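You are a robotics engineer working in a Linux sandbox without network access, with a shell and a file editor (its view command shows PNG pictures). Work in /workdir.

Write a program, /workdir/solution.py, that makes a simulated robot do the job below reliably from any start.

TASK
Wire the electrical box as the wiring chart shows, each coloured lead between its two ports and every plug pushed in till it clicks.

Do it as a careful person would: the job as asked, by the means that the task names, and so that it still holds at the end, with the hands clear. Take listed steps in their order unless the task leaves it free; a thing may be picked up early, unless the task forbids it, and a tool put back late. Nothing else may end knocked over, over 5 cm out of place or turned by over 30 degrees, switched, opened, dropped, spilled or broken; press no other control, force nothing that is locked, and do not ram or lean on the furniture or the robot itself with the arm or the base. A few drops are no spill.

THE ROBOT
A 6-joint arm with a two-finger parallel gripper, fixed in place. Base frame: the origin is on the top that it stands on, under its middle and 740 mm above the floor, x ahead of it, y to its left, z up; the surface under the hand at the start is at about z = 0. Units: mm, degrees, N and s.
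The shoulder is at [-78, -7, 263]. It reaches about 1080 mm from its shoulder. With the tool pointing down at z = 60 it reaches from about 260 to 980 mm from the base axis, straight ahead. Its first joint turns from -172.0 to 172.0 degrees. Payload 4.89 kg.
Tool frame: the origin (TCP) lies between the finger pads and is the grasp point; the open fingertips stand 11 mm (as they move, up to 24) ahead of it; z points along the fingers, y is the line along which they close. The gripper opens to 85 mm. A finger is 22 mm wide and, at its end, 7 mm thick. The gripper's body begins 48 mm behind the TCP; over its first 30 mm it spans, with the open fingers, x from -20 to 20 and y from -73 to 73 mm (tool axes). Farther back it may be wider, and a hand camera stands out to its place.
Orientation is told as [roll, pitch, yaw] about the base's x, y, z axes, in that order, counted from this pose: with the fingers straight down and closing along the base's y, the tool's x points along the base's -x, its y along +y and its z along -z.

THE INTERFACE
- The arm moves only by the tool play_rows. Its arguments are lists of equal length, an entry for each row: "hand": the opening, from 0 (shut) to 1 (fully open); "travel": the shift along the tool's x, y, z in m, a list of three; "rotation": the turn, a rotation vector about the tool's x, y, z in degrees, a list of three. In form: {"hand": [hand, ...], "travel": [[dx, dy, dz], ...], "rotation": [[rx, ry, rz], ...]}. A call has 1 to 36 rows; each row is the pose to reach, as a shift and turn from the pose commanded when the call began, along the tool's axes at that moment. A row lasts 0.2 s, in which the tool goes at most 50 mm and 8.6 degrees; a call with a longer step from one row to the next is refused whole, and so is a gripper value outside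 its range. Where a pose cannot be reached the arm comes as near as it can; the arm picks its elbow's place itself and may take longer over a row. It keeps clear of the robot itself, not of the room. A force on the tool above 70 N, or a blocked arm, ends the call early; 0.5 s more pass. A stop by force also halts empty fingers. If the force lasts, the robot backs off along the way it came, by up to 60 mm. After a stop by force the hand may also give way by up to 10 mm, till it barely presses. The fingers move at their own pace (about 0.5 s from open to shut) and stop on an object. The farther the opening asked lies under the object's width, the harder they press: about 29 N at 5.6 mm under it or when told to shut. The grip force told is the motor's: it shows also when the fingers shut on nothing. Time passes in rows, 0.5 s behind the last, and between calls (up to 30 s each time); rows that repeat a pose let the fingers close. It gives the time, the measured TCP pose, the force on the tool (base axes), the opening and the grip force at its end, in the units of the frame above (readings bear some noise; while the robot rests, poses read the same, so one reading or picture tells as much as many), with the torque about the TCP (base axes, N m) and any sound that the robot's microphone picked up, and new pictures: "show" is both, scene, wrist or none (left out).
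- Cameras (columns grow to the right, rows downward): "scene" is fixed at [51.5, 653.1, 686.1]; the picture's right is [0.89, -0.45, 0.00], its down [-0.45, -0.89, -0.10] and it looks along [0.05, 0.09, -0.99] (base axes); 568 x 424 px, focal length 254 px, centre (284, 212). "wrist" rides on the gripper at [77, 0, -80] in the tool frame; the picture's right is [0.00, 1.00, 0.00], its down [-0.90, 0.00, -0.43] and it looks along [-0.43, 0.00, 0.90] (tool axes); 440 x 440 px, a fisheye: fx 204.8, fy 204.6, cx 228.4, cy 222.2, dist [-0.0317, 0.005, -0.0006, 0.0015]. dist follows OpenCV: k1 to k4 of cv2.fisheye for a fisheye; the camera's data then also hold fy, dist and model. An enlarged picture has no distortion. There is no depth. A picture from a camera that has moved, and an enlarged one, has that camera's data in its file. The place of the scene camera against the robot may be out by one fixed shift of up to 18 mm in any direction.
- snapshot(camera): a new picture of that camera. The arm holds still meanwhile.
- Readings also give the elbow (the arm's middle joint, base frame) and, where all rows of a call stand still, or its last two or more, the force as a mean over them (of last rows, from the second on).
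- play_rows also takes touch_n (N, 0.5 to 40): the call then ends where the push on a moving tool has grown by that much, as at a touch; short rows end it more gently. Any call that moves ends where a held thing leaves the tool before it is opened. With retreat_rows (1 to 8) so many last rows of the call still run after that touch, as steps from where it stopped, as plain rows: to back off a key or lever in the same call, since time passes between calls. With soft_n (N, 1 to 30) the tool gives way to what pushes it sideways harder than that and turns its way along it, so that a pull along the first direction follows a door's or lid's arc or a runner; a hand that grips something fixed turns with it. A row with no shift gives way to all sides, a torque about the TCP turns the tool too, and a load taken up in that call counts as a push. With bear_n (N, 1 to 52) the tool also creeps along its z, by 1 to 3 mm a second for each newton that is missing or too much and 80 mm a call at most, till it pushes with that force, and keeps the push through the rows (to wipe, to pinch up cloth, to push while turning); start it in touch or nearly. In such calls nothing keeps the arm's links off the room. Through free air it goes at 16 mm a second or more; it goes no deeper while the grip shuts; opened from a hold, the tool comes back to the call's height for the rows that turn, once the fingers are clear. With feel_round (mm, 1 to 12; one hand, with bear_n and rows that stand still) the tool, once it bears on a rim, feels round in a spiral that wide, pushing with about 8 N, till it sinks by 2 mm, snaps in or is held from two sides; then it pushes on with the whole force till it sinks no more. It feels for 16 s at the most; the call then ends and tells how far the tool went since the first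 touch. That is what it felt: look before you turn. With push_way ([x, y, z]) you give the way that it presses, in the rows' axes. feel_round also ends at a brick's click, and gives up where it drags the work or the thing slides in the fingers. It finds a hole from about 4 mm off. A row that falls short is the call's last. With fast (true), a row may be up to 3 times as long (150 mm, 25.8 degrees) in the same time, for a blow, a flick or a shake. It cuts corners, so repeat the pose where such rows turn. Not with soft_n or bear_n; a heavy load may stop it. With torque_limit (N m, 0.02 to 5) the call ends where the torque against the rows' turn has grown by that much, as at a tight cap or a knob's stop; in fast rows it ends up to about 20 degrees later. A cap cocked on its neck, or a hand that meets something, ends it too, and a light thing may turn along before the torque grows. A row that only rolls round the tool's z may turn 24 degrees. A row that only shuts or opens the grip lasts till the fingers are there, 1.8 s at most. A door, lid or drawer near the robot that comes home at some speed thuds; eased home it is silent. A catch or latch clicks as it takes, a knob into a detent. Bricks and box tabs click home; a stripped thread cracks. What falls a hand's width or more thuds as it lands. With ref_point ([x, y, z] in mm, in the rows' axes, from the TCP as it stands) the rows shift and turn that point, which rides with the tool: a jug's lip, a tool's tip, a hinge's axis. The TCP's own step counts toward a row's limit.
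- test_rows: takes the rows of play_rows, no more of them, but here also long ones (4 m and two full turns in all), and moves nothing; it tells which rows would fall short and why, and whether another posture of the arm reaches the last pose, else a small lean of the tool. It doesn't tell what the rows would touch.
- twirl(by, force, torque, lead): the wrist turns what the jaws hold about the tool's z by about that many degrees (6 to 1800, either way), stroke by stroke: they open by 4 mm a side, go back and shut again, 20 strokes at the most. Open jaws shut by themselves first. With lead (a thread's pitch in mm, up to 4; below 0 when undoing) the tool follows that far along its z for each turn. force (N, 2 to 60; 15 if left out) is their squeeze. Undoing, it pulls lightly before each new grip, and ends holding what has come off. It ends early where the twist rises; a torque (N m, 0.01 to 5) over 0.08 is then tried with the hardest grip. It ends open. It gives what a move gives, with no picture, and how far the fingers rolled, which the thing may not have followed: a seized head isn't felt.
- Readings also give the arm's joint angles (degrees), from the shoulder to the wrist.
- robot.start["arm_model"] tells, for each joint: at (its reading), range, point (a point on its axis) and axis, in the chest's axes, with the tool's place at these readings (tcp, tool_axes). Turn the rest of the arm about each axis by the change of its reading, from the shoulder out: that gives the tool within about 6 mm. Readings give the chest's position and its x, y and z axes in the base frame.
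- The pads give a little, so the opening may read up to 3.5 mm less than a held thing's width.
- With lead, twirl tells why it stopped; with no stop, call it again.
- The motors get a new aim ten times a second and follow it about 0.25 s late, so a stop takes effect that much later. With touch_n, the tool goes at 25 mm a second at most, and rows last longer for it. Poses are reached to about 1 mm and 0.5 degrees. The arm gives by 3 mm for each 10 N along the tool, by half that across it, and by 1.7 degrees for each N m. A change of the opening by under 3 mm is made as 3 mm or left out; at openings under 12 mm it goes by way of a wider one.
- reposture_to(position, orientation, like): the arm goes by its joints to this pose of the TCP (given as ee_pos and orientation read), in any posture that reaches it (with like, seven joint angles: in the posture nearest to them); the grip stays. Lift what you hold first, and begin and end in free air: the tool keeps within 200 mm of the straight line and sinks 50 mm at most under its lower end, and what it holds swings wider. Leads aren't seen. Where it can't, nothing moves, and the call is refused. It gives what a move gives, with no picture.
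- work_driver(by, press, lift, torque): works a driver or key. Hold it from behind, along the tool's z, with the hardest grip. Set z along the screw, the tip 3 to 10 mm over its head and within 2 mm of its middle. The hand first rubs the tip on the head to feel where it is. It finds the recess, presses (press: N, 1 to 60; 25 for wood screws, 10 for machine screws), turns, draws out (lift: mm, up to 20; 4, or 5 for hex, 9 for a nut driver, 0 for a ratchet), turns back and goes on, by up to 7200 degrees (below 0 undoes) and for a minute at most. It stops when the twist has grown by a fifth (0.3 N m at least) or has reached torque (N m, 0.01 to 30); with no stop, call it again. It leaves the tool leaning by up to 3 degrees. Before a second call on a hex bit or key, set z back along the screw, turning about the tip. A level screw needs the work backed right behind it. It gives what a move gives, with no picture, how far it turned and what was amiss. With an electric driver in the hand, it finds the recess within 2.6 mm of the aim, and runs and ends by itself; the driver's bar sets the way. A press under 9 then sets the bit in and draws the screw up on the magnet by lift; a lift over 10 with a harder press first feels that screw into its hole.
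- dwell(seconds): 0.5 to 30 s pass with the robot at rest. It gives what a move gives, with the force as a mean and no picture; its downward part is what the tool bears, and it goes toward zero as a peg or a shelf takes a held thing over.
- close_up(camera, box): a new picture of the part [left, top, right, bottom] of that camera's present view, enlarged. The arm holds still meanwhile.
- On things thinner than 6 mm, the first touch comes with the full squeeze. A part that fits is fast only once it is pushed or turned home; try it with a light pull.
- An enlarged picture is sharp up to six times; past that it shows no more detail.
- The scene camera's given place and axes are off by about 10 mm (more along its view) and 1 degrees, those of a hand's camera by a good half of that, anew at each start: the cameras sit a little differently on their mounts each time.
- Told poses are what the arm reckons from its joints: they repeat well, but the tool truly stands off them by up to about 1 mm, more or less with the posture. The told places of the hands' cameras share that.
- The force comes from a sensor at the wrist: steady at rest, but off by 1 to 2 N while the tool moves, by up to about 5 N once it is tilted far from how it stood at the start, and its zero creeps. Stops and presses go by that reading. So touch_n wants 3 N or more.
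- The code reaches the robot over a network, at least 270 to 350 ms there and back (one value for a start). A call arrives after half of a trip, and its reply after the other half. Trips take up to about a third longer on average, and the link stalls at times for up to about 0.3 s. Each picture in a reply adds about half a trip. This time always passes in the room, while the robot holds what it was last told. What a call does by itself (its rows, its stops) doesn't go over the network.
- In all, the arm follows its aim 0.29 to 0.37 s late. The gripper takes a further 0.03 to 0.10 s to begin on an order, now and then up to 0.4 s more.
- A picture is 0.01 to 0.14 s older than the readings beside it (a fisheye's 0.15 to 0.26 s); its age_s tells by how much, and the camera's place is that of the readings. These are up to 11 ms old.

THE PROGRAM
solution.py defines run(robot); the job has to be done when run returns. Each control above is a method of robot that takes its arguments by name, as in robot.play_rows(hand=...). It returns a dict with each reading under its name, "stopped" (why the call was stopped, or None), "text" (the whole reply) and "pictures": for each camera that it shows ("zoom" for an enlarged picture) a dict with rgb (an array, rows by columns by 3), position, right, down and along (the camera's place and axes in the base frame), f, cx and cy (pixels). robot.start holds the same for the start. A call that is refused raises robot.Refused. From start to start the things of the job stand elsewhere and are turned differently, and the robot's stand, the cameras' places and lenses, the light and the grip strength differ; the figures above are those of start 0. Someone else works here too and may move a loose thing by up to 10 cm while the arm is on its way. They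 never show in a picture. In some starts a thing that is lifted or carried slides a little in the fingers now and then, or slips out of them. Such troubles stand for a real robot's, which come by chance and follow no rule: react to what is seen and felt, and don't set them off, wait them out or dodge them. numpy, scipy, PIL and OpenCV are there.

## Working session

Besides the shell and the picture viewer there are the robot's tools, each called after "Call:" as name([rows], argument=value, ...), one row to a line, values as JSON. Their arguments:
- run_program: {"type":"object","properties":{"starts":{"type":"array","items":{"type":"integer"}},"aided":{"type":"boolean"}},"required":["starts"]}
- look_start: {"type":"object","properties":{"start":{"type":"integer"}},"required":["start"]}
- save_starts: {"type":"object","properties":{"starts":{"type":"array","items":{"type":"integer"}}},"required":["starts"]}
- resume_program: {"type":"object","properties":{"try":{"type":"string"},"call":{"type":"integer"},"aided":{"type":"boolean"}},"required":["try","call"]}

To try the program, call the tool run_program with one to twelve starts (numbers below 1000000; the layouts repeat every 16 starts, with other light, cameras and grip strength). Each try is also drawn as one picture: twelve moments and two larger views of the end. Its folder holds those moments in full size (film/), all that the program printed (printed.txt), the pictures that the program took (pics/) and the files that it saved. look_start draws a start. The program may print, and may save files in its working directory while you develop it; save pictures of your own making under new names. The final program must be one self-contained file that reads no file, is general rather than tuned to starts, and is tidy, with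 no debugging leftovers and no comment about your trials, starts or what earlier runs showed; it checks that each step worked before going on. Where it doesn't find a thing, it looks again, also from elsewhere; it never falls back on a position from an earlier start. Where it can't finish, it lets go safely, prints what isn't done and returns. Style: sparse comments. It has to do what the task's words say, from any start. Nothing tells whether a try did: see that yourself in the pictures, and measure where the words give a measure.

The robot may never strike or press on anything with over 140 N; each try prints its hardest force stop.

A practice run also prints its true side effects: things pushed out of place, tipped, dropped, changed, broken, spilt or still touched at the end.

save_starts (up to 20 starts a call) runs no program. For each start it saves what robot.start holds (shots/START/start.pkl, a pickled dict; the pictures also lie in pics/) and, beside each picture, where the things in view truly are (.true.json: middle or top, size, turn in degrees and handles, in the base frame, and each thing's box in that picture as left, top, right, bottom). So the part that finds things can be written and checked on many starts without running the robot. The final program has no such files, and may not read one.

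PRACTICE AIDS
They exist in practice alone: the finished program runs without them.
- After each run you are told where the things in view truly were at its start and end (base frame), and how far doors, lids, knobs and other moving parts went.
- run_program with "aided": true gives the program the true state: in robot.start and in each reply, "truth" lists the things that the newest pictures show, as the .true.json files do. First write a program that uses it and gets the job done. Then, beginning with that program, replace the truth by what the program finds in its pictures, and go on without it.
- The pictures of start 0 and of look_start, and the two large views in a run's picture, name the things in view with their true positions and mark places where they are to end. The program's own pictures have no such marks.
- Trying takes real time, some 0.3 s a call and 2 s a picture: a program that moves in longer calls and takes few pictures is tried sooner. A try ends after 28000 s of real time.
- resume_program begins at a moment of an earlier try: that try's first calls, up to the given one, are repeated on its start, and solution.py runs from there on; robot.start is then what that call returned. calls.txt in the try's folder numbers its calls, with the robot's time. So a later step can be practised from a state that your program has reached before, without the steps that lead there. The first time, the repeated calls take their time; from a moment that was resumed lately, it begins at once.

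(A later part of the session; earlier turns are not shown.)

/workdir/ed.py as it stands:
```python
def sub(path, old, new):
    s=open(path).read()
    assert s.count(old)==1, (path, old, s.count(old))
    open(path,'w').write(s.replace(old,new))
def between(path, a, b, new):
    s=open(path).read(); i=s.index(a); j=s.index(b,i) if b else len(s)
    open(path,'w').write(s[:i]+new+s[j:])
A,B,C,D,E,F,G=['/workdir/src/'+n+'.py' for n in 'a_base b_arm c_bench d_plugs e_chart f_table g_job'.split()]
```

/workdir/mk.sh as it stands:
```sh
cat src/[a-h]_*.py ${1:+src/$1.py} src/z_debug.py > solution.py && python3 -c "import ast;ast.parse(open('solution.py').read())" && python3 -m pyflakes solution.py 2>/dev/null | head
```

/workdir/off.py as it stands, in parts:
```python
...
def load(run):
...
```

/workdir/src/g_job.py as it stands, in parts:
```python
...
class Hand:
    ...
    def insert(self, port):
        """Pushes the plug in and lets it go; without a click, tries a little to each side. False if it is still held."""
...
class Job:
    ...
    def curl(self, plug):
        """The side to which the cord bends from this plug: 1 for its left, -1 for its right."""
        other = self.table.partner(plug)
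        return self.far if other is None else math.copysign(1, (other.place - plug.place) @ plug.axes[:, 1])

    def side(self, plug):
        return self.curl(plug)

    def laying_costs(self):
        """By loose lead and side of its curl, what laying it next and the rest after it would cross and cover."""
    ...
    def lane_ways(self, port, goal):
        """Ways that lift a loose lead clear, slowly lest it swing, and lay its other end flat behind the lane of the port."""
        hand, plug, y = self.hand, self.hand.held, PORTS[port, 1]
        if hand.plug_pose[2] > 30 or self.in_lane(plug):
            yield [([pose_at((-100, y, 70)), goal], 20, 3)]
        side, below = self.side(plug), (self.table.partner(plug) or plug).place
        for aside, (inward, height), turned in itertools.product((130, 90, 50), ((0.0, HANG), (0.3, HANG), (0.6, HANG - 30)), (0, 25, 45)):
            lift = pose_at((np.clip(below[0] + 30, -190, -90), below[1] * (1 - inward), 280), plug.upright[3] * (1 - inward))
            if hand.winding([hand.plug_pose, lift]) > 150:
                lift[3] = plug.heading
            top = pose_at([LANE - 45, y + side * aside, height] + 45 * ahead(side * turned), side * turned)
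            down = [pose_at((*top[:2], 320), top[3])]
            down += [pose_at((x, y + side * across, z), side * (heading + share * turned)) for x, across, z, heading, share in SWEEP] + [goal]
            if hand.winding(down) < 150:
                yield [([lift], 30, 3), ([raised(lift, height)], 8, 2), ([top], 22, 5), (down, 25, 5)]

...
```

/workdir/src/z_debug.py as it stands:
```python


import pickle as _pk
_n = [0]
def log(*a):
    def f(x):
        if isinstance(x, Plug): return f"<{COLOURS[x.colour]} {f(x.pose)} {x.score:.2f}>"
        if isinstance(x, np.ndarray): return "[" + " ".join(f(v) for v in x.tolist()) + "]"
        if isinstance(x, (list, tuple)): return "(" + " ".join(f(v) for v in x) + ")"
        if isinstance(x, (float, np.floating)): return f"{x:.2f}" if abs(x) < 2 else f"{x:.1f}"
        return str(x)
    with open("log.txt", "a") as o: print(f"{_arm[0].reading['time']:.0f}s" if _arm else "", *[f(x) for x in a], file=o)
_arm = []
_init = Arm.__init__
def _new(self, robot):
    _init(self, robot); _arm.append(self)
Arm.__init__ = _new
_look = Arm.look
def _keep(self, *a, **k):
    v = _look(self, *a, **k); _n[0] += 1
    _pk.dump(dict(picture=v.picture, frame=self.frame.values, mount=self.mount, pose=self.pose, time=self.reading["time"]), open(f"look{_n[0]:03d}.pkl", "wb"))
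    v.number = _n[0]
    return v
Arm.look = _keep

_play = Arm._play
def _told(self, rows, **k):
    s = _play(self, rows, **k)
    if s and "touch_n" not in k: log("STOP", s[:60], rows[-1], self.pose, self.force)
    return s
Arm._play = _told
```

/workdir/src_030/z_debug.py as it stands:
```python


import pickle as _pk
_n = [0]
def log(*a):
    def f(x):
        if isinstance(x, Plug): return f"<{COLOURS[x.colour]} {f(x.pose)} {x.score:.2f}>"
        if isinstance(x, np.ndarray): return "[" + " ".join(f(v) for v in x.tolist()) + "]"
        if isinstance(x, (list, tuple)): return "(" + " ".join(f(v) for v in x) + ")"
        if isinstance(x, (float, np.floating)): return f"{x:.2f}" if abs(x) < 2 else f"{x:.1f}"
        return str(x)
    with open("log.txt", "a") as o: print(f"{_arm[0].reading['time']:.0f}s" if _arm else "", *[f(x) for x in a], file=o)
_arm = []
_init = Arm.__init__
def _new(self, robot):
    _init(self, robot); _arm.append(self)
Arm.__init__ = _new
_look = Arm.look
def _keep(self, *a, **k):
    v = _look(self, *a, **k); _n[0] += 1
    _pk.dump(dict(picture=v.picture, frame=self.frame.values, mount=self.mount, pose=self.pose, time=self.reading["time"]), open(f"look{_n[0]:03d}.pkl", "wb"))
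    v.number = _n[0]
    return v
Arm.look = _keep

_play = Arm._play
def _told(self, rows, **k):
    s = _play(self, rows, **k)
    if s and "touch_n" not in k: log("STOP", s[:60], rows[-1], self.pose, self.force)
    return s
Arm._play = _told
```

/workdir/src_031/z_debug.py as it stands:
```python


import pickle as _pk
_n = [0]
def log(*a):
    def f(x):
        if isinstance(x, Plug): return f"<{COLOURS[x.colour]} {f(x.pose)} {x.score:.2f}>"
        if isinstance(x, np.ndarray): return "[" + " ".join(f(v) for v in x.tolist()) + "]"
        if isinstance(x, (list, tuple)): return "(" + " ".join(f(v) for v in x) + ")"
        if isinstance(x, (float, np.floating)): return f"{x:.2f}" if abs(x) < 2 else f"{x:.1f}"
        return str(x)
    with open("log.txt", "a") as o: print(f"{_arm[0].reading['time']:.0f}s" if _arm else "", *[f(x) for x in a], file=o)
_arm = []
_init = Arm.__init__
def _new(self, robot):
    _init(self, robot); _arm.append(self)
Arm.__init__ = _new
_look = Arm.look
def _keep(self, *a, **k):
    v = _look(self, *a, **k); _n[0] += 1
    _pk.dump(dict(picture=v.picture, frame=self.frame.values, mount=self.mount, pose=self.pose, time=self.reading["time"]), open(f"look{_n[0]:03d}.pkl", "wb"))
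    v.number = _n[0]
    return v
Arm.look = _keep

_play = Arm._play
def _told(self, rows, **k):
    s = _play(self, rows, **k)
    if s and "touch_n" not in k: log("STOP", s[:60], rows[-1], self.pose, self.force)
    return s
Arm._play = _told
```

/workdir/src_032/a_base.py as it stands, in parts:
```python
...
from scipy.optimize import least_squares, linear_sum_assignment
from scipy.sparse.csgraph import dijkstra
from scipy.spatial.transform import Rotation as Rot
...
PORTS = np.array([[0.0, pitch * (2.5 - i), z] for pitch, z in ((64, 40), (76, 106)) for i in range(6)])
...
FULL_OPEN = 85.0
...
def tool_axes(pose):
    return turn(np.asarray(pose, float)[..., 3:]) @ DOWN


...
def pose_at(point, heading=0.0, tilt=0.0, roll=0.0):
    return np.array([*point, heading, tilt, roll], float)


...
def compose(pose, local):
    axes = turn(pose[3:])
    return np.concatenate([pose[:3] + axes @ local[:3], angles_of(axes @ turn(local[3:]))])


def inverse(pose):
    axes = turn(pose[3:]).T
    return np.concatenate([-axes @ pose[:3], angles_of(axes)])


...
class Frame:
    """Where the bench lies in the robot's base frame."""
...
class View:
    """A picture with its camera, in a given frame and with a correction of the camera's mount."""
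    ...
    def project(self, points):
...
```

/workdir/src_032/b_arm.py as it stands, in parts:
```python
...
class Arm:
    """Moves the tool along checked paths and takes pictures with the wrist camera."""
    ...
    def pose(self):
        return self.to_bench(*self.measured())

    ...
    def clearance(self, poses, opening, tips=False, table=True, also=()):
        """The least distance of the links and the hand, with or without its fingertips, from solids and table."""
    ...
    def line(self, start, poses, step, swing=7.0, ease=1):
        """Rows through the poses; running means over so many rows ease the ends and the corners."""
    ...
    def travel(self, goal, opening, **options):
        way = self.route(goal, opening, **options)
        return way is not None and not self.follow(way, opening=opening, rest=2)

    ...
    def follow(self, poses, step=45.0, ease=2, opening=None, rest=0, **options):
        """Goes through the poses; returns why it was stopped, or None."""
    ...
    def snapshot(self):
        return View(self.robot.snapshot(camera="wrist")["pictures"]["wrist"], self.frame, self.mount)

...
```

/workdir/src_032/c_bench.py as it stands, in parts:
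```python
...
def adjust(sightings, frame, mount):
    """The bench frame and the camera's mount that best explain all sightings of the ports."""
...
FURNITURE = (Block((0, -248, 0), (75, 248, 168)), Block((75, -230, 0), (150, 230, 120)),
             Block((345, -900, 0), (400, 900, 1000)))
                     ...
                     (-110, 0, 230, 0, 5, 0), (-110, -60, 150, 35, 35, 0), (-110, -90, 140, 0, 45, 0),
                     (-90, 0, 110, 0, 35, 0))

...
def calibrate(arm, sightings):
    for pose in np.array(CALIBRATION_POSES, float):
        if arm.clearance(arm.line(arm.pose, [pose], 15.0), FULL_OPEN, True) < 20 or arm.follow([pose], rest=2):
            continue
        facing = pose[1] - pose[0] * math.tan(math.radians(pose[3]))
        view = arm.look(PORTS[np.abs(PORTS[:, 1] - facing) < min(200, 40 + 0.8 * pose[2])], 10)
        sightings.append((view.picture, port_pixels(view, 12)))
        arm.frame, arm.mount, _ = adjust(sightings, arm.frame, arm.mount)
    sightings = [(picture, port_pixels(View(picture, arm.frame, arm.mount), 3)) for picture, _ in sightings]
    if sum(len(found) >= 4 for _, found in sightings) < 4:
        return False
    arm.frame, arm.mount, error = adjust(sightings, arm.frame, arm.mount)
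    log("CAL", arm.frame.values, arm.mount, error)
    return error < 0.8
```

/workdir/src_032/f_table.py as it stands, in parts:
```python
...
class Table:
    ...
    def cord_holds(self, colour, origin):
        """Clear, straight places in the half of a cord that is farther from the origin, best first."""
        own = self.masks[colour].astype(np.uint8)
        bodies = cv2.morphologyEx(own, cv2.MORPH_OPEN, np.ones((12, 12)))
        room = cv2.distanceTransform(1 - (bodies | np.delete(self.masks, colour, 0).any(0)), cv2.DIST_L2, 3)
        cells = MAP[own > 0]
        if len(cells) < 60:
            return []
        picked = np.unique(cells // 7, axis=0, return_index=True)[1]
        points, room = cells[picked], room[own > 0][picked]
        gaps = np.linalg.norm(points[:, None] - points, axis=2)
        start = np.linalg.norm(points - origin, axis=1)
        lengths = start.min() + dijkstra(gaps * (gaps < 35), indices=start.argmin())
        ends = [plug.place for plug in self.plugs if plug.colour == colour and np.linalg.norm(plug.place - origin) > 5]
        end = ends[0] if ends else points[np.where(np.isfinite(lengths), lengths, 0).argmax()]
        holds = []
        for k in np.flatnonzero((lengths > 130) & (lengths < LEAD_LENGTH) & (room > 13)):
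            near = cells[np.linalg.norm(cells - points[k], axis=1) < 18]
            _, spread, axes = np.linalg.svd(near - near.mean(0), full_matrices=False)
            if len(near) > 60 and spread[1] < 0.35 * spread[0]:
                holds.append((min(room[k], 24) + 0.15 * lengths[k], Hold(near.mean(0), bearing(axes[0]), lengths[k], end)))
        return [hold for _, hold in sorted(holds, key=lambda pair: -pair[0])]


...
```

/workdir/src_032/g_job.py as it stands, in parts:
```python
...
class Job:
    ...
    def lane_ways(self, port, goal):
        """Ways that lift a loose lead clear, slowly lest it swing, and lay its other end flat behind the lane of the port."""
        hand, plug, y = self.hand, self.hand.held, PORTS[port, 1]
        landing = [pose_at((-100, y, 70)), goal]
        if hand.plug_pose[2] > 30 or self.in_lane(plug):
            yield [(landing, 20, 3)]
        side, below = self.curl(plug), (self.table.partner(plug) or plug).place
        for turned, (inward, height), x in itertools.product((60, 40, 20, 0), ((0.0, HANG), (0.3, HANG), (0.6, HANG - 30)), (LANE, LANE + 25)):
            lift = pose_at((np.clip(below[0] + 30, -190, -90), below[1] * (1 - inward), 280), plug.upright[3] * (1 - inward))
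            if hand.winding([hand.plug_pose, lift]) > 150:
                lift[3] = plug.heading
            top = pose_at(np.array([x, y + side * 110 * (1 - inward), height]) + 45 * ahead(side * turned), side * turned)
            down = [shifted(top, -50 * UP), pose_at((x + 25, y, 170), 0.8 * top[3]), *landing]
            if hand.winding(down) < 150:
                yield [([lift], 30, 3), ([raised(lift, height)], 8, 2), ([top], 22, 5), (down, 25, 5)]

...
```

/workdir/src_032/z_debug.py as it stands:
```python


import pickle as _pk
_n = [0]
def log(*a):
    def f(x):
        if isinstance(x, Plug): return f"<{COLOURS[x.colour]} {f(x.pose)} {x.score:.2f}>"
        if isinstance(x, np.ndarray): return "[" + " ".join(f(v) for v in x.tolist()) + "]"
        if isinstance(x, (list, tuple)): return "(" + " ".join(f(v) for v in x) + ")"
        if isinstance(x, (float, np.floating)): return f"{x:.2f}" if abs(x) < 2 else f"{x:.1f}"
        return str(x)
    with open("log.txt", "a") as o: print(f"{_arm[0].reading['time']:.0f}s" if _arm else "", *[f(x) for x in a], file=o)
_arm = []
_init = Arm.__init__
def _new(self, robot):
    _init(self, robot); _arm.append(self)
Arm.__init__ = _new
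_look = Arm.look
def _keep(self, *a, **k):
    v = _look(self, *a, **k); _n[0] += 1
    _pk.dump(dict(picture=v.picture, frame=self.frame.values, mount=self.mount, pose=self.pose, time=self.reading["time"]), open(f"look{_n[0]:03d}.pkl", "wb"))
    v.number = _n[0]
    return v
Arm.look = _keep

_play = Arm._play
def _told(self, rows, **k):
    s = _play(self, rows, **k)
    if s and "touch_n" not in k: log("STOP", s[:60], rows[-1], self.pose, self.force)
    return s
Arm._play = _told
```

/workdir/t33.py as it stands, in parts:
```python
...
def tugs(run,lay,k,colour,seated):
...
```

Call:
run_program(starts=[80,81,82,83,84,85,86,94])

```text
start 80: the program ran to its end; ended at 44 s after 26 calls; force stops 0; side effects: none; picture: runs/035_start80/film.png
truly, at the start (base frame, mm): green lead middle [96.0, 807.0, 3.0]; green plug middle [192.0, 818.0, 7.0], turned -82.0 degrees; green plug middle [199.0, 766.0, 7.0], turned -82.0 degrees; red lead middle [-41.0, 712.0, 3.0]; red plug middle [39.0, 783.0, 7.0], turned -62.0 degrees; red plug middle [63.0, 737.0, 7.0], turned -62.0 degrees; orange lead middle [72.0, 682.0, 3.0]; orange plug middle [174.0, 715.0, 7.0], turned -86.0 degrees; orange plug middle [178.0, 663.0, 7.0], turned -86.0 degrees; yellow lead middle [83.0, 548.0, 3.0]; yellow plug middle [189.0, 553.0, 7.0], turned -102.0 degrees; yellow plug middle [179.0, 502.0, 7.0], turned -102.0 degrees; blue lead middle [32.0, 446.0, 3.0]; blue plug middle [139.0, 457.0, 7.0], turned -98.0 degrees; blue plug middle [131.0, 406.0, 7.0], turned -98.0 degrees; white lead middle [-32.0, 356.0, 3.0]
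truly, at the end (base frame, mm): green lead middle [96.0, 807.0, 3.0]; green plug middle [192.0, 818.0, 7.0], turned -82.0 degrees; green plug middle [199.0, 766.0, 7.0], turned -82.0 degrees; red lead middle [-41.0, 712.0, 3.0]; red plug middle [39.0, 783.0, 7.0], turned -62.0 degrees; red plug middle [63.0, 737.0, 7.0], turned -62.0 degrees; orange lead middle [72.0, 682.0, 3.0]; orange plug middle [174.0, 715.0, 7.0], turned -86.0 degrees; orange plug middle [178.0, 663.0, 7.0], turned -86.0 degrees; yellow lead middle [83.0, 548.0, 3.0]; yellow plug middle [189.0, 553.0, 7.0], turned -102.0 degrees; yellow plug middle [179.0, 502.0, 7.0], turned -102.0 degrees; blue lead middle [32.0, 446.0, 3.0]; blue plug middle [139.0, 457.0, 7.0], turned -98.0 degrees; blue plug middle [131.0, 406.0, 7.0], turned -98.0 degrees; white lead middle [-32.0, 356.0, 3.0]

start 81: the program ran to its end; ended at 46 s after 26 calls; force stops 0; side effects: none; picture: runs/035_start81/film.png
truly, at the start (base frame, mm): green lead middle [350.0, -298.0, 3.0]; green plug middle [299.0, -204.0, 7.0], turned 15.0 degrees; green plug middle [349.0, -191.0, 7.0], turned 15.0 degrees; red lead middle [502.0, -349.0, 3.0]; red plug middle [419.0, -281.0, 7.0], turned 37.0 degrees; red plug middle [461.0, -250.0, 7.0], turned 37.0 degrees; orange lead middle [583.0, -235.0, 3.0]; orange plug middle [559.0, -131.0, 7.0], turned -1.0 degrees; orange plug middle [611.0, -132.0, 7.0], turned -1.0 degrees; yellow lead middle [711.0, -193.0, 3.0]; yellow plug middle [728.0, -128.0, 7.0], turned 15.0 degrees; yellow plug middle [778.0, -115.0, 7.0], turned 15.0 degrees; blue lead middle [769.0, -300.0, 3.0]; blue plug middle [738.0, -197.0, 7.0], turned 3.0 degrees; blue plug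 middle [790.0, -194.0, 7.0], turned 3.0 degrees; white lead middle [879.0, -341.0, 3.0]
truly, at the end (base frame, mm): green lead middle [350.0, -298.0, 3.0]; green plug middle [299.0, -204.0, 7.0], turned 15.0 degrees; green plug middle [349.0, -191.0, 7.0], turned 15.0 degrees; red lead middle [502.0, -349.0, 3.0]; red plug middle [419.0, -281.0, 7.0], turned 37.0 degrees; red plug middle [461.0, -250.0, 7.0], turned 37.0 degrees; orange lead middle [583.0, -235.0, 3.0]; orange plug middle [559.0, -131.0, 7.0], turned -1.0 degrees; orange plug middle [611.0, -132.0, 7.0], turned -1.0 degrees; yellow lead middle [711.0, -193.0, 3.0]; yellow plug middle [728.0, -128.0, 7.0], turned 15.0 degrees; yellow plug middle [778.0, -115.0, 7.0], turned 15.0 degrees; blue lead middle [769.0, -300.0, 3.0]; blue plug middle [738.0, -197.0, 7.0], turned 3.0 degrees; blue plug middle [790.0, -194.0, 7.0], turned 3.0 degrees; white lead middle [879.0, -341.0, 3.0]

start 82: the program ran to its end; ended at 46 s after 26 calls; force stops 0; side effects: none; picture: runs/035_start82/film.png
truly, at the start (base frame, mm): green lead middle [941.0, -114.0, 3.0]; green plug middle [997.0, -206.0, 7.0], turned -163.0 degrees; green plug middle [947.0, -221.0, 7.0], turned -163.0 degrees; red lead middle [839.0, -72.0, 3.0]; red plug middle [896.0, -162.0, 7.0], turned -162.0 degrees; red plug middle [847.0, -178.0, 7.0], turned -162.0 degrees; orange lead middle [745.0, -70.0, 3.0]; orange plug middle [791.0, -167.0, 7.0], turned -168.0 degrees; orange plug middle [740.0, -177.0, 7.0], turned -168.0 degrees; yellow lead middle [567.0, -74.0, 3.0]; yellow plug middle [593.0, -178.0, 7.0], turned 180.0 degrees; yellow plug middle [541.0, -178.0, 7.0], turned 180.0 degrees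; blue lead middle [321.0, -71.0, 3.0]; blue plug middle [354.0, -173.0, 7.0], turned -176.0 degrees; blue plug middle [302.0, -177.0, 7.0], turned -176.0 degrees; white lead middle [233.0, -126.0, 3.0]
truly, at the end (base frame, mm): green lead middle [941.0, -114.0, 3.0]; green plug middle [997.0, -206.0, 7.0], turned -163.0 degrees; green plug middle [947.0, -221.0, 7.0], turned -163.0 degrees; red lead middle [839.0, -72.0, 3.0]; red plug middle [896.0, -162.0, 7.0], turned -162.0 degrees; red plug middle [847.0, -178.0, 7.0], turned -162.0 degrees; orange lead middle [745.0, -70.0, 3.0]; orange plug middle [791.0, -167.0, 7.0], turned -168.0 degrees; orange plug middle [740.0, -177.0, 7.0], turned -168.0 degrees; yellow lead middle [567.0, -74.0, 3.0]; yellow plug middle [593.0, -178.0, 7.0], turned 180.0 degrees; yellow plug middle [541.0, -178.0, 7.0], turned 180.0 degrees; blue lead middle [321.0, -71.0, 3.0]; blue plug middle [354.0, -173.0, 7.0], turned -176.0 degrees; blue plug middle [302.0, -177.0, 7.0], turned -176.0 degrees; white lead middle [233.0, -126.0, 3.0]

start 83: the program ran to its end; ended at 44 s after 26 calls; force stops 0; side effects: none; picture: runs/035_start83/film.png
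truly, at the start (base frame, mm): green lead middle [913.0, -106.0, 3.0]; green plug middle [872.0, -206.0, 7.0], turned 144.0 degrees; green plug middle [830.0, -175.0, 7.0], turned 144.0 degrees; red lead middle [831.0, 21.0, 3.0]; red plug middle [811.0, -84.0, 7.0], turned 155.0 degrees; red plug middle [764.0, -62.0, 7.0], turned 155.0 degrees; orange lead middle [716.0, -39.0, 3.0]; orange plug middle [738.0, -144.0, 7.0], turned 178.0 degrees; orange plug middle [686.0, -142.0, 7.0], turned 178.0 degrees; yellow lead middle [565.0, -8.0, 3.0]; yellow plug middle [587.0, -113.0, 7.0], turned 178.0 degrees; yellow plug middle [535.0, -111.0, 7.0], turned 178.0 degrees; blue lead middle [310.0, -76.0, 3.0]; blue plug middle [392.0, -146.0, 7.0], turned -145.0 degrees; blue plug middle [349.0, -176.0, 7.0], turned -145.0 degrees; white lead middle [188.0, -131.0, 3.0]
truly, at the end (base frame, mm): green lead middle [913.0, -106.0, 3.0]; green plug middle [872.0, -206.0, 7.0], turned 144.0 degrees; green plug middle [830.0, -175.0, 7.0], turned 144.0 degrees; red lead middle [831.0, 21.0, 3.0]; red plug middle [811.0, -84.0, 7.0], turned 155.0 degrees; red plug middle [764.0, -62.0, 7.0], turned 155.0 degrees; orange lead middle [716.0, -39.0, 3.0]; orange plug middle [738.0, -144.0, 7.0], turned 178.0 degrees; orange plug middle [686.0, -142.0, 7.0], turned 178.0 degrees; yellow lead middle [565.0, -8.0, 3.0]; yellow plug middle [587.0, -113.0, 7.0], turned 178.0 degrees; yellow plug middle [535.0, -111.0, 7.0], turned 178.0 degrees; blue lead middle [310.0, -76.0, 3.0]; blue plug middle [392.0, -146.0, 7.0], turned -145.0 degrees; blue plug middle [349.0, -176.0, 7.0], turned -145.0 degrees; white lead middle [188.0, -131.0, 3.0]

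start 84: the program ran to its end; ended at 46 s after 26 calls; force stops 0; side effects: none; picture: runs/035_start84/film.png
truly, at the start (base frame, mm): green lead middle [364.0, 85.0, 4.0]; green plug middle [306.0, 177.0, 7.0], turned 16.0 degrees; green plug middle [356.0, 191.0, 7.0], turned 16.0 degrees; red lead middle [401.0, 10.0, 3.0]; red plug middle [369.0, 113.0, 7.0], turned 3.0 degrees; red plug middle [421.0, 115.0, 7.0], turned 3.0 degrees; orange lead middle [535.0, -19.0, 3.0]; orange plug middle [496.0, 80.0, 7.0], turned 7.0 degrees; orange plug middle [548.0, 87.0, 7.0], turned 7.0 degrees; yellow lead middle [843.0, 15.0, 3.0]; yellow plug middle [805.0, 115.0, 7.0], turned 7.0 degrees; yellow plug middle [856.0, 121.0, 7.0], turned 7.0 degrees; blue lead middle [781.0, -85.0, 3.0]; blue plug middle [797.0, 21.0, 7.0], turned -22.0 degrees; blue plug middle [845.0, 1.0, 7.0], turned -22.0 degrees; white lead middle [989.0, 59.0, 3.0]
truly, at the end (base frame, mm): green lead middle [364.0, 85.0, 4.0]; green plug middle [306.0, 177.0, 7.0], turned 16.0 degrees; green plug middle [356.0, 191.0, 7.0], turned 16.0 degrees; red lead middle [401.0, 10.0, 3.0]; red plug middle [369.0, 113.0, 7.0], turned 3.0 degrees; red plug middle [421.0, 115.0, 7.0], turned 3.0 degrees; orange lead middle [535.0, -19.0, 3.0]; orange plug middle [496.0, 80.0, 7.0], turned 7.0 degrees; orange plug middle [548.0, 87.0, 7.0], turned 7.0 degrees; yellow lead middle [843.0, 15.0, 3.0]; yellow plug middle [805.0, 115.0, 7.0], turned 7.0 degrees; yellow plug middle [856.0, 121.0, 7.0], turned 7.0 degrees; blue lead middle [781.0, -85.0, 3.0]; blue plug middle [797.0, 21.0, 7.0], turned -22.0 degrees; blue plug middle [845.0, 1.0, 7.0], turned -22.0 degrees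; white lead middle [989.0, 59.0, 3.0]

start 85: the program ran to its end; ended at 44 s after 26 calls; force stops 0; side effects: none; picture: runs/035_start85/film.png
truly, at the start (base frame, mm): green lead middle [978.0, -83.0, 3.0]; green plug middle [1014.0, -184.0, 7.0], turned -175.0 degrees; green plug middle [962.0, -189.0, 7.0], turned -175.0 degrees; red lead middle [776.0, -67.0, 3.0]; red plug middle [810.0, -143.0, 7.0], turned -145.0 degrees; red plug middle [767.0, -173.0, 7.0], turned -145.0 degrees; orange lead middle [723.0, 7.0, 3.0]; orange plug middle [760.0, -93.0, 7.0], turned -173.0 degrees; orange plug middle [709.0, -99.0, 7.0], turned -173.0 degrees; yellow lead middle [571.0, 2.0, 3.0]; yellow plug middle [649.0, -71.0, 7.0], turned -147.0 degrees; yellow plug middle [605.0, -99.0, 7.0], turned -147.0 degrees; blue lead middle [427.0, 21.0, 3.0]; blue plug middle [477.0, -65.0, 7.0], turned -170.0 degrees; blue plug middle [428.0, -94.0, 7.0], turned -170.0 degrees; white lead middle [408.0, 20.0, 6.0]
truly, at the end (base frame, mm): green lead middle [978.0, -83.0, 3.0]; green plug middle [1014.0, -184.0, 7.0], turned -175.0 degrees; green plug middle [962.0, -189.0, 7.0], turned -175.0 degrees; red lead middle [776.0, -67.0, 3.0]; red plug middle [810.0, -143.0, 7.0], turned -145.0 degrees; red plug middle [767.0, -173.0, 7.0], turned -145.0 degrees; orange lead middle [723.0, 7.0, 3.0]; orange plug middle [760.0, -93.0, 7.0], turned -173.0 degrees; orange plug middle [709.0, -99.0, 7.0], turned -173.0 degrees; yellow lead middle [571.0, 2.0, 3.0]; yellow plug middle [649.0, -71.0, 7.0], turned -147.0 degrees; yellow plug middle [605.0, -99.0, 7.0], turned -147.0 degrees; blue lead middle [427.0, 21.0, 3.0]; blue plug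 middle [477.0, -65.0, 7.0], turned -170.0 degrees; blue plug middle [428.0, -94.0, 7.0], turned -170.0 degrees; white lead middle [408.0, 20.0, 6.0]

start 86: the program ran to its end; ended at 46 s after 26 calls; force stops 0; side effects: none; picture: runs/035_start86/film.png
truly, at the start (base frame, mm): green lead middle [309.0, 60.0, 3.0]; green plug middle [318.0, 167.0, 7.0], turned -19.0 degrees; green plug middle [367.0, 150.0, 7.0], turned -19.0 degrees; red lead middle [494.0, -37.0, 3.0]; red plug middle [425.0, 46.0, 7.0], turned 26.0 degrees; red plug middle [472.0, 68.0, 7.0], turned 26.0 degrees; orange lead middle [582.0, 16.0, 3.0]; orange plug middle [592.0, 123.0, 7.0], turned -19.0 degrees; orange plug middle [641.0, 106.0, 7.0], turned -19.0 degrees; yellow lead middle [741.0, -23.0, 3.0]; yellow plug middle [704.0, 78.0, 7.0], turned 6.0 degrees; yellow plug middle [756.0, 83.0, 7.0], turned 6.0 degrees; blue lead middle [889.0, -39.0, 3.0]; blue plug middle [825.0, 47.0, 7.0], turned 23.0 degrees; blue plug middle [873.0, 67.0, 7.0], turned 23.0 degrees; white lead middle [888.0, 58.0, 4.0]
truly, at the end (base frame, mm): green lead middle [309.0, 60.0, 3.0]; green plug middle [318.0, 167.0, 7.0], turned -19.0 degrees; green plug middle [367.0, 150.0, 7.0], turned -19.0 degrees; red lead middle [494.0, -37.0, 3.0]; red plug middle [425.0, 46.0, 7.0], turned 26.0 degrees; red plug middle [472.0, 68.0, 7.0], turned 26.0 degrees; orange lead middle [582.0, 16.0, 3.0]; orange plug middle [592.0, 123.0, 7.0], turned -19.0 degrees; orange plug middle [641.0, 106.0, 7.0], turned -19.0 degrees; yellow lead middle [741.0, -23.0, 3.0]; yellow plug middle [704.0, 78.0, 7.0], turned 6.0 degrees; yellow plug middle [756.0, 83.0, 7.0], turned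 6.0 degrees; blue lead middle [889.0, -39.0, 3.0]; blue plug middle [825.0, 47.0, 7.0], turned 23.0 degrees; blue plug middle [873.0, 67.0, 7.0], turned 23.0 degrees; white lead middle [888.0, 58.0, 4.0]

start 94: the program ran to its end; ended at 45 s after 26 calls; force stops 0; side effects: none; picture: runs/035_start94/film.png
truly, at the start (base frame, mm): green lead middle [455.0, -178.0, 3.0]; green plug middle [456.0, -70.0, 7.0], turned -15.0 degrees; green plug middle [507.0, -84.0, 7.0], turned -15.0 degrees; red lead middle [450.0, -286.0, 4.0]; red plug middle [457.0, -179.0, 7.0], turned -18.0 degrees; red plug middle [507.0, -196.0, 7.0], turned -18.0 degrees; orange lead middle [669.0, -171.0, 4.0]; orange plug middle [617.0, -77.0, 7.0], turned 16.0 degrees; orange plug middle [667.0, -64.0, 7.0], turned 16.0 degrees; yellow lead middle [750.0, -170.0, 9.0]; yellow plug middle [761.0, -67.0, 7.0], turned -18.0 degrees; yellow plug middle [811.0, -83.0, 7.0], turned -18.0 degrees; blue lead middle [695.0, -242.0, 3.0]; blue plug middle [725.0, -139.0, 7.0], turned -31.0 degrees; blue plug middle [771.0, -165.0, 7.0], turned -30.0 degrees; white lead middle [1004.0, -246.0, 3.0]
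truly, at the end (base frame, mm): green lead middle [455.0, -178.0, 3.0]; green plug middle [456.0, -70.0, 7.0], turned -15.0 degrees; green plug middle [507.0, -84.0, 7.0], turned -15.0 degrees; red lead middle [450.0, -286.0, 4.0]; red plug middle [457.0, -179.0, 7.0], turned -18.0 degrees; red plug middle [507.0, -196.0, 7.0], turned -18.0 degrees; orange lead middle [669.0, -171.0, 4.0]; orange plug middle [617.0, -77.0, 7.0], turned 16.0 degrees; orange plug middle [667.0, -64.0, 7.0], turned 16.0 degrees; yellow lead middle [750.0, -170.0, 9.0]; yellow plug middle [761.0, -67.0, 7.0], turned -18.0 degrees; yellow plug middle [811.0, -83.0, 7.0], turned -18.0 degrees; blue lead middle [695.0, -242.0, 3.0]; blue plug middle [725.0, -139.0, 7.0], turned -31.0 degrees; blue plug middle [771.0, -165.0, 7.0], turned -30.0 degrees; white lead middle [1004.0, -246.0, 3.0]
```

```bash
cd /workdir && sh mk.sh; cat > t36.py <<'EOF'
from off import *
def cam(d,pose,frame,mount):
    f0=Frame(*d['frame']); place,axes=pose[:3]@f0.axes.T+f0.origin, f0.axes@tool_axes(pose)
    r,dn,al=(axes@d['ca']).T
    return View(dict(d['lens'],position=place+axes@d['cp'],right=r,down=dn,along=al),frame,mount)
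def held(d,pose,frame,mount):
    """bench point of the nose as seen along the same camera-frame point"""
    v0=cam(d,pose,Frame(*d['frame']),d['mount']); v=cam(d,pose,frame,mount)
    p=np.array([-18,0,47.]); return v.place+v.axes@(v0.axes.T@(p-v0.place))-p
for r in sorted(glob.glob('runs/035*')):
    d=pickle.load(open(r+'/cal.pkl','rb')); F=Frame(*d['frame'])
    def res(S,f,m): return [np.round(np.sqrt(np.mean((View(p,f,m).project(PORTS[list(k)])-list(k.values()))**2)),2) for p,k in S if k]
    f2,m2,e=adjust(d['std']+d['extra'],F,d['mount'])
    print(r[-2:],[len(k) for _,k in d['extra']],'before',*res(d['extra'],F,d['mount']),'after',*res(d['extra'],f2,m2),'std',np.mean(res(d['std'],F,d['mount'])).round(2),np.mean(res(d['std'],f2,m2)).round(2))
    print('    dframe',f2.values-F.values,'dmount',m2-d['mount'],'shift std',held(d,np.array([-55,0,62,0,35,0.]),f2,m2),'flip',held(d,np.array([-55,0,62,180,-35,0.]),f2,m2))
EOF
python3 t36.py
```

```text
80 [9, 9, 10] before 1.01 0.8 1.02 after 0.16 0.18 0.21 std 0.13 0.14
    dframe [ 0.02  0.52  0.34 -0.02] dmount [ 0.72  0.39 -0.24  0.02 -0.04  0.02] shift std [-0.02  0.06  0.06] flip [-0.4  -1.13 -0.19]
81 [9, 9, 8] before 1.11 1.22 0.75 after 0.14 0.22 0.21 std 0.16 0.2
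    dframe [0.69 0.02 0.04 0.01] dmount [-0.74 -0.    0.02 -0.01  0.01  0.  ] shift std [ 0.02 -0.03 -0.03] flip [-0.03  1.42 -0.08]
82 [9, 9, 11] before 0.96 1.02 0.53 after 0.07 0.13 0.15 std 0.11 0.13
    dframe [-0.36  0.04 -0.66  0.  ] dmount [-0.46 -0.75  0.33 -0.04  0.02 -0.  ] shift std [-0.03 -0.04 -0.06] flip [0.76 0.77 0.45]
83 [9, 9, 8] before 0.92 1.01 0.76 after 0.12 0.14 0.26 std 0.13 0.15
    dframe [-0.3   0.02 -0.61  0.01] dmount [-0.41 -0.59  0.21 -0.01  0.02 -0.  ] shift std [-0.09 -0.04  0.01] flip [0.62 0.65 0.5 ]
84 [9, 9, 5] before 0.65 0.51 1.04 after 0.17 0.13 0.27 std 0.12 0.13
    dframe [0.41 0.06 0.28 0.01] dmount [-0.4   0.39 -0.07  0.02  0.   -0.  ] shift std [ 0.07 -0.    0.03] flip [-0.41  0.82 -0.28]
85 [9, 9, 10] before 0.16 0.46 0.4 after 0.16 0.15 0.2 std 0.1 0.12
    dframe [-0.21 -0.03 -0.15 -0.04] dmount [-0.15 -0.05  0.01  0.02 -0.02  0.02] shift std [-0.03 -0.    0.06] flip [0.05 0.38 0.13]
86 [9, 9, 8] before 0.12 0.31 0.14 after 0.13 0.16 0.15 std 0.14 0.14
    dframe [ 0.02  0.01 -0.14 -0.01] dmount [-0.01 -0.12  0.03 -0.   -0.    0.01] shift std [-0.04 -0.01  0.02] flip [0.11 0.03 0.12]
94 [9, 9, 7] before 0.21 0.22 0.46 after 0.14 0.14 0.34 std 0.16 0.17
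    dframe [-0.03  0.03  0.02 -0.02] dmount [ 0.24  0.14 -0.14  0.03 -0.04  0.02] shift std [-0.1   0.09  0.11] flip [-0.14 -0.19  0.1 ]
```

```bash
cd /workdir && cat > e1.py <<'EOF'
from ed import *
sub(C, """                     (-90, 0, 110, 0, 35, 0))""", """                     (-90, 0, 110, 0, 35, 0), (-130, 60, 120, 180, -55, 0), (-130, -60, 120, 180, -55, 0))""")
sub(C, """        if arm.clearance(arm.line(arm.pose, [pose], 15.0), FULL_OPEN, True) < 20 or arm.follow([pose], rest=2):
            continue
""", """        if not arm.travel(pose, FULL_OPEN, heights=(0, 230)):
            continue
""")
sub(A, "from scipy.sparse.csgraph import dijkstra", "from scipy.sparse.csgraph import dijkstra, minimum_spanning_tree")
sub(F, """        lengths = start.min() + dijkstra(gaps * (gaps < 35), indices=start.argmin())
""", """        links = np.maximum(gaps * (gaps < 35), minimum_spanning_tree(gaps * (gaps < 120)).toarray())
        lengths = start.min() + dijkstra(links, directed=False, indices=start.argmin())
""")
sub(G, '''    def side(self, plug):
        return self.curl(plug)

''', '')
sub(G, "self.side(plug), (self", "self.curl(plug), (self")
EOF
python3 e1.py; python3 - <<'EOF'
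import sys; sys.path.insert(0,'/workdir')
from t33 import *
tugs('032_start85',5,17,3,[q for q in range(12) if q!=9])
EOF
grep -E "next <green|carry|SEATED" runs/034_start96/log.txt | tail -3; awk '$0 ~ /./' runs/034_start96/calls.txt | sed -n 205,232p | cut -c1-150; cat src/y_resume.py
```

```text
032_start85 17 40 []
[-294. -175.    3.] 174 297 [-330. -173.    3.] [(True, 171, 25, 25, 25, [-220.0, -270.0]), (True, 171, 25, 25, 25, [-220.0, -270.0])]
[-293. -175.    3.] 174 297 [-330. -173.    3.] [(True, 169, 25, 25, 25, [-220.0, -270.0]), (True, 169, 25, 25, 25, [-220.0, -270.0])]
[-293. -175.    3.] 174 296 [-330. -173.    3.] [(True, 169, 25, 25, 25, [-220.0, -270.0]), (True, 169, 25, 25, 25, [-220.0, -270.0])]
[-287. -176.    3.] 174 290 [-330. -173.    3.] [(True, 158, 25, 25, 25, [-205.0, -270.0]), (True, 158, 25, 25, 25, [-205.0, -270.0])]
[-285. -176.    3.] 174 287 [-330. -173.    3.] [(True, 154, 25, 25, 25, [-205.0, -270.0]), (True, 154, 25, 25, 25, [-205.0, -270.0])]
[-280. -177.    3.] 174 283 [-330. -173.    3.] [(True, 151, 25, 25, 25, [-205.0, -270.0]), (True, 151, 25, 25, 25, [-205.0, -270.0])]
[-277. -177.    3.] 173 279 [-330. -173.    3.] [(True, 142, 25, 25, 24, [-205.0, -270.0]), (True, 142, 25, 25, 25, [-205.0, -270.0])]
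[-273. -178.    3.] 173 276 [-330. -173.    3.] [(True, 136, 25, 25, 23, [-190.0, -270.0]), (True, 136, 25, 25, 25, [-190.0, -270.0])]
[-268. -178.    3.] 172 270 [-330. -173.    3.] [(True, 129, 25, 25, 22, [-190.0, -270.0]), (True, 129, 25, 25, 25, [-190.0, -270.0])]
[-261. -180.    3.] 169 263 [-330. -173.    3.] [(True, 116, 25, 25, 24, [-190.0, -290.0]), (True, 116, 25, 25, 25, [-190.0, -290.0])]
[-259. -180.    3.] 168 261 [-330. -173.    3.] [(True, 115, 25, 25, 23, [-190.0, -290.0]), (True, 115, 25, 25, 25, [-190.0, -290.0])]
[-255. -181.    3.] 167 258 [-330. -173.    3.] [(True, 111, 25, 25, 23, [-175.0, -270.0]), (True, 111, 25, 25, 25, [-175.0, -270.0])]
[-252. -182.    3.] 165 254 [-330. -173.    3.] [(True, 109, 25, 25, 22, [-175.0, -270.0]), (True, 109, 25, 25, 25, [-175.0, -270.0])]
[-245. -184.    3.] 163 248 [-330. -173.    3.] [(True, 94, 25, 25, 24, [-175.0, -290.0]), (True, 94, 25, 25, 25, [-175.0, -290.0])]
362s next <green [-32.6 216.6 7.0 9.5 0.00 0.00] 1.00> 5
378s carry [-90.0 217.3 280.0 7.6] [-90.0 217.3 390.0 7.6] [-222.0 -30.0 390.0 0.00] [-222.0 -30.0 320.0 0.00] [-155.0 -180.0 230.0 -15.0] [-118.0 -240.0 165.0 -25.0] [-100.0 -185.0 70.0 -10.0] [-44.0 -160.0 47.5 0.00]
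416s SEATED 5
205 362.0 s play_rows
206 362.4 s close_up
207 362.9 s close_up
208 363.3 s close_up
209 365.4 s test_rows
210 368.3 s play_rows
211 368.7 s close_up
212 369.5 s test_rows
213 372.0 s play_rows
214 372.3 s close_up
215 374.2 s play_rows
216 376.1 s play_rows
217 377.9 s play_rows
218 378.2 s test_rows
219 379.9 s play_rows
220 383.0 s play_rows
221 386.9 s play_rows
222 392.0 s play_rows
223 398.7 s play_rows
224 400.3 s play_rows
225 400.6 s close_up
226 402.6 s play_rows
227 404.1 s play_rows
228 405.6 s play_rows
229 408.7 s play_rows
230 410.6 s play_rows
231 411.9 s play_rows
232 414.1 s play_rows

def resumed(robot, frame, mount):
    class R:
        def __getattr__(self, k): return getattr(robot, k)
    r = R(); r.start = dict(robot.start)
    r.start["pictures"] = robot.snapshot(camera="wrist")["pictures"]
    if "ee_pos" not in r.start: r.start.update({k: v for k, v in robot.dwell(seconds=0.5).items() if k != "pictures"})
    r.start["arm_model"] = {'range': [[-170.0, 170.0], [-95.0, 112.0], [0.0, 0.0], [2.0, 164.0], [-66.0, 273.0], [-170.0, 170.0], [-175.0, 175.0]], 'point': [[60.0, 0.0, 0.0], [-77.8, -6.7, 0.0], [-77.8, -6.7, 0.0], [46.7, 128.8, 404.9], [28.1, 512.8, 328.5], [-98.7, 506.7, 328.5], [-103.6, 606.7, 228.6]], 'axis': [[0.0, 0.0, 1.0], [-0.9988, -0.0485, 0.0], [0.0, 0.0, 0.0], [-0.9988, -0.0485, 0.0], [0.9988, 0.0485, 0.0], [0.0485, -0.9988, -0.001], [0.0001, 0.001, -1.0]], 'tcp': [-103.6, 606.8, 86.6]}
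    r.start["chest position"] = [0.0, 0.0, 263.1]
    arm = Arm(r); arm.frame = Frame(*frame); arm.mount = np.array(mount); arm.solids = list(FURNITURE)
    return arm
```

```bash
cd /workdir && grep CAL runs/034_start96/log.txt | tail -1; cat > src/x_t.py <<'EOF'


def resumed(robot, frame):
    class R:
        def __getattr__(self, k): return getattr(robot, k)
    r = R(); r.start = dict(robot.start)
    r.start["pictures"] = robot.snapshot(camera="wrist")["pictures"]
    r.start["arm_model"] = {'range': [[-170.0, 170.0], [-95.0, 112.0], [0.0, 0.0], [2.0, 164.0], [-66.0, 273.0], [-170.0, 170.0], [-175.0, 175.0]], 'point': [[60.0, 0.0, 0.0], [-77.8, -6.7, 0.0], [-77.8, -6.7, 0.0], [46.7, 128.8, 404.9], [28.1, 512.8, 328.5], [-98.7, 506.7, 328.5], [-103.6, 606.7, 228.6]], 'axis': [[0.0, 0.0, 1.0], [-0.9988, -0.0485, 0.0], [0.0, 0.0, 0.0], [-0.9988, -0.0485, 0.0], [0.9988, 0.0485, 0.0], [0.0485, -0.9988, -0.001], [0.0001, 0.001, -1.0]], 'tcp': [-103.6, 606.8, 86.6]}
    r.start["chest position"] = [0.0, 0.0, 263.1]
    arm = Arm(r); arm.frame = Frame(*frame); arm.solids = list(FURNITURE)
    return arm


def run(robot):
    arm = resumed(robot, (219.7, 600.6, 0.78, 0.01))
    arm.opening = 0
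    top = pose_at((-222, -30, 390))
    grip = compose(inverse(top), arm.pose)
    path = [(-222, -30, 390, 0), (-222, -30, 365, 0), (-222, -30, 345, 0), (-222, -30, 320, 0), (-200, -80, 290, -5), (-178, -130, 260, -10), (-155, -180, 230, -15), (-118, -240, 165, -25), (-100, -185, 70, -10), (-44, -160, 47.5, 0)]
    for p in path:
        arm.follow([compose(pose_at(p[:3], p[3]), grip)], step=20, ease=3)
        c = arm.frame.origin + [-260, -60, 0]
        v = View(robot.snapshot(camera="scene")["pictures"]["scene"], Frame())
        u, w = v.project(c)
        r = robot.close_up(camera="scene", box=[int(u - 80), int(w - 80), int(u + 80), int(w + 80)])
        t = r["truth"]
        t = t["things"] if isinstance(t, dict) else t
        print(p, [(th["name"], (np.array(th["centre"]) - arm.frame.origin).round().tolist(), th.get("yaw")) for th in t if "green plug" in th["name"]])
EOF
sh mk.sh x_t
```

```text
25s CAL [219.7 600.6 0.78 0.01] [2.0 -1.68 2.4 -0.57 0.33 0.24] 0.13
```

Call:
resume_program(try="034_start96", call=222, aided=true)

```text
start 96: the program ran to its end; ended at 420 s after 31 calls; force stops 0; side effects: eb green lead a is still touched; picture: runs/036_start96/film.png
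truly, at the start (base frame, mm): green lead middle [96.0, 807.0, 3.0]; green plug middle [192.0, 818.0, 7.0], turned -82.0 degrees; green plug middle [199.0, 766.0, 7.0], turned -82.0 degrees; red lead middle [-41.0, 712.0, 3.0]; red plug middle [39.0, 783.0, 7.0], turned -62.0 degrees; red plug middle [63.0, 737.0, 7.0], turned -62.0 degrees; orange lead middle [72.0, 682.0, 3.0]; orange plug middle [174.0, 715.0, 7.0], turned -86.0 degrees; orange plug middle [178.0, 663.0, 7.0], turned -86.0 degrees; yellow lead middle [83.0, 548.0, 3.0]; yellow plug middle [189.0, 553.0, 7.0], turned -102.0 degrees; yellow plug middle [179.0, 502.0, 7.0], turned -102.0 degrees; blue lead middle [32.0, 446.0, 3.0]; blue plug middle [139.0, 457.0, 7.0], turned -98.0 degrees; blue plug middle [131.0, 406.0, 7.0], turned -98.0 degrees; white lead middle [-32.0, 356.0, 3.0]
truly, at the end (base frame, mm): green lead middle [52.0, 482.0, 22.0]; green plug middle [180.0, 441.0, 48.0], turned -90.0 degrees; green plug middle [-75.0, 549.0, 7.0], turned -150.0 degrees; red lead middle [53.0, 680.0, 40.0]; red plug middle [209.0, 696.0, 40.0], turned -90.0 degrees; red plug middle [-55.0, 748.0, 7.0], turned -160.0 degrees; orange lead middle [52.0, 524.0, 37.0]; orange plug middle [209.0, 504.0, 40.0], turned -90.0 degrees; orange plug middle [-74.0, 605.0, 7.0], turned -133.0 degrees; yellow lead middle [61.0, 757.0, 15.0]; yellow plug middle [209.0, 760.0, 40.0], turned -90.0 degrees; yellow plug middle [-8.0, 632.0, 11.0], turned 167.0 degrees; blue lead middle [64.0, 575.0, 31.0]; blue plug middle [209.0, 568.0, 40.0], turned -90.0 degrees; blue plug middle [-14.0, 682.0, 8.0], turned -157.0 degrees; white lead middle [50.0, 638.0, 39.0]
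(-222, -30, 390, 0) [('green plug', [-219.0, -29.0, 388.0], -89.0), ('green plug', [-262.0, -38.0, 72.0], 86.0)]
(-222, -30, 365, 0) [('green plug', [-219.0, -29.0, 363.0], -89.0), ('green plug', [-267.0, -38.0, 48.0], 86.0)]
(-222, -30, 345, 0) [('green plug', [-219.0, -29.0, 343.0], -89.0), ('green plug', [-273.0, -36.0, 27.0], 86.0)]
(-222, -30, 320, 0) [('green plug', [-219.0, -29.0, 318.0], -89.0), ('green plug', [-289.0, -27.0, 20.0], 85.0)]
(-200, -80, 290, -5) [('green plug', [-197.0, -80.0, 289.0], -94.0), ('green plug', [-287.0, -26.0, 20.0], 87.0)]
(-178, -130, 260, -10) [('green plug', [-175.0, -130.0, 258.0], -100.0), ('green plug', [-286.0, -26.0, 20.0], 90.0)]
(-155, -180, 230, -15) [('green plug', [-152.0, -181.0, 229.0], -105.0), ('green plug', [-304.0, -52.0, 8.0], -1.0)]
(-118, -240, 165, -25) [('green plug', [-114.0, -241.0, 164.0], -115.0), ('green plug', [-304.0, -52.0, 8.0], 70.0)]
(-100, -185, 70, -10) [('green plug', [-96.0, -185.0, 69.0], -100.0), ('green plug', [-295.0, -52.0, 6.0], -151.0)]
(-44, -160, 47.5, 0) [('green plug', [-40.0, -160.0, 47.0], -90.0), ('green plug', [-295.0, -52.0, 6.0], -150.0)]
```

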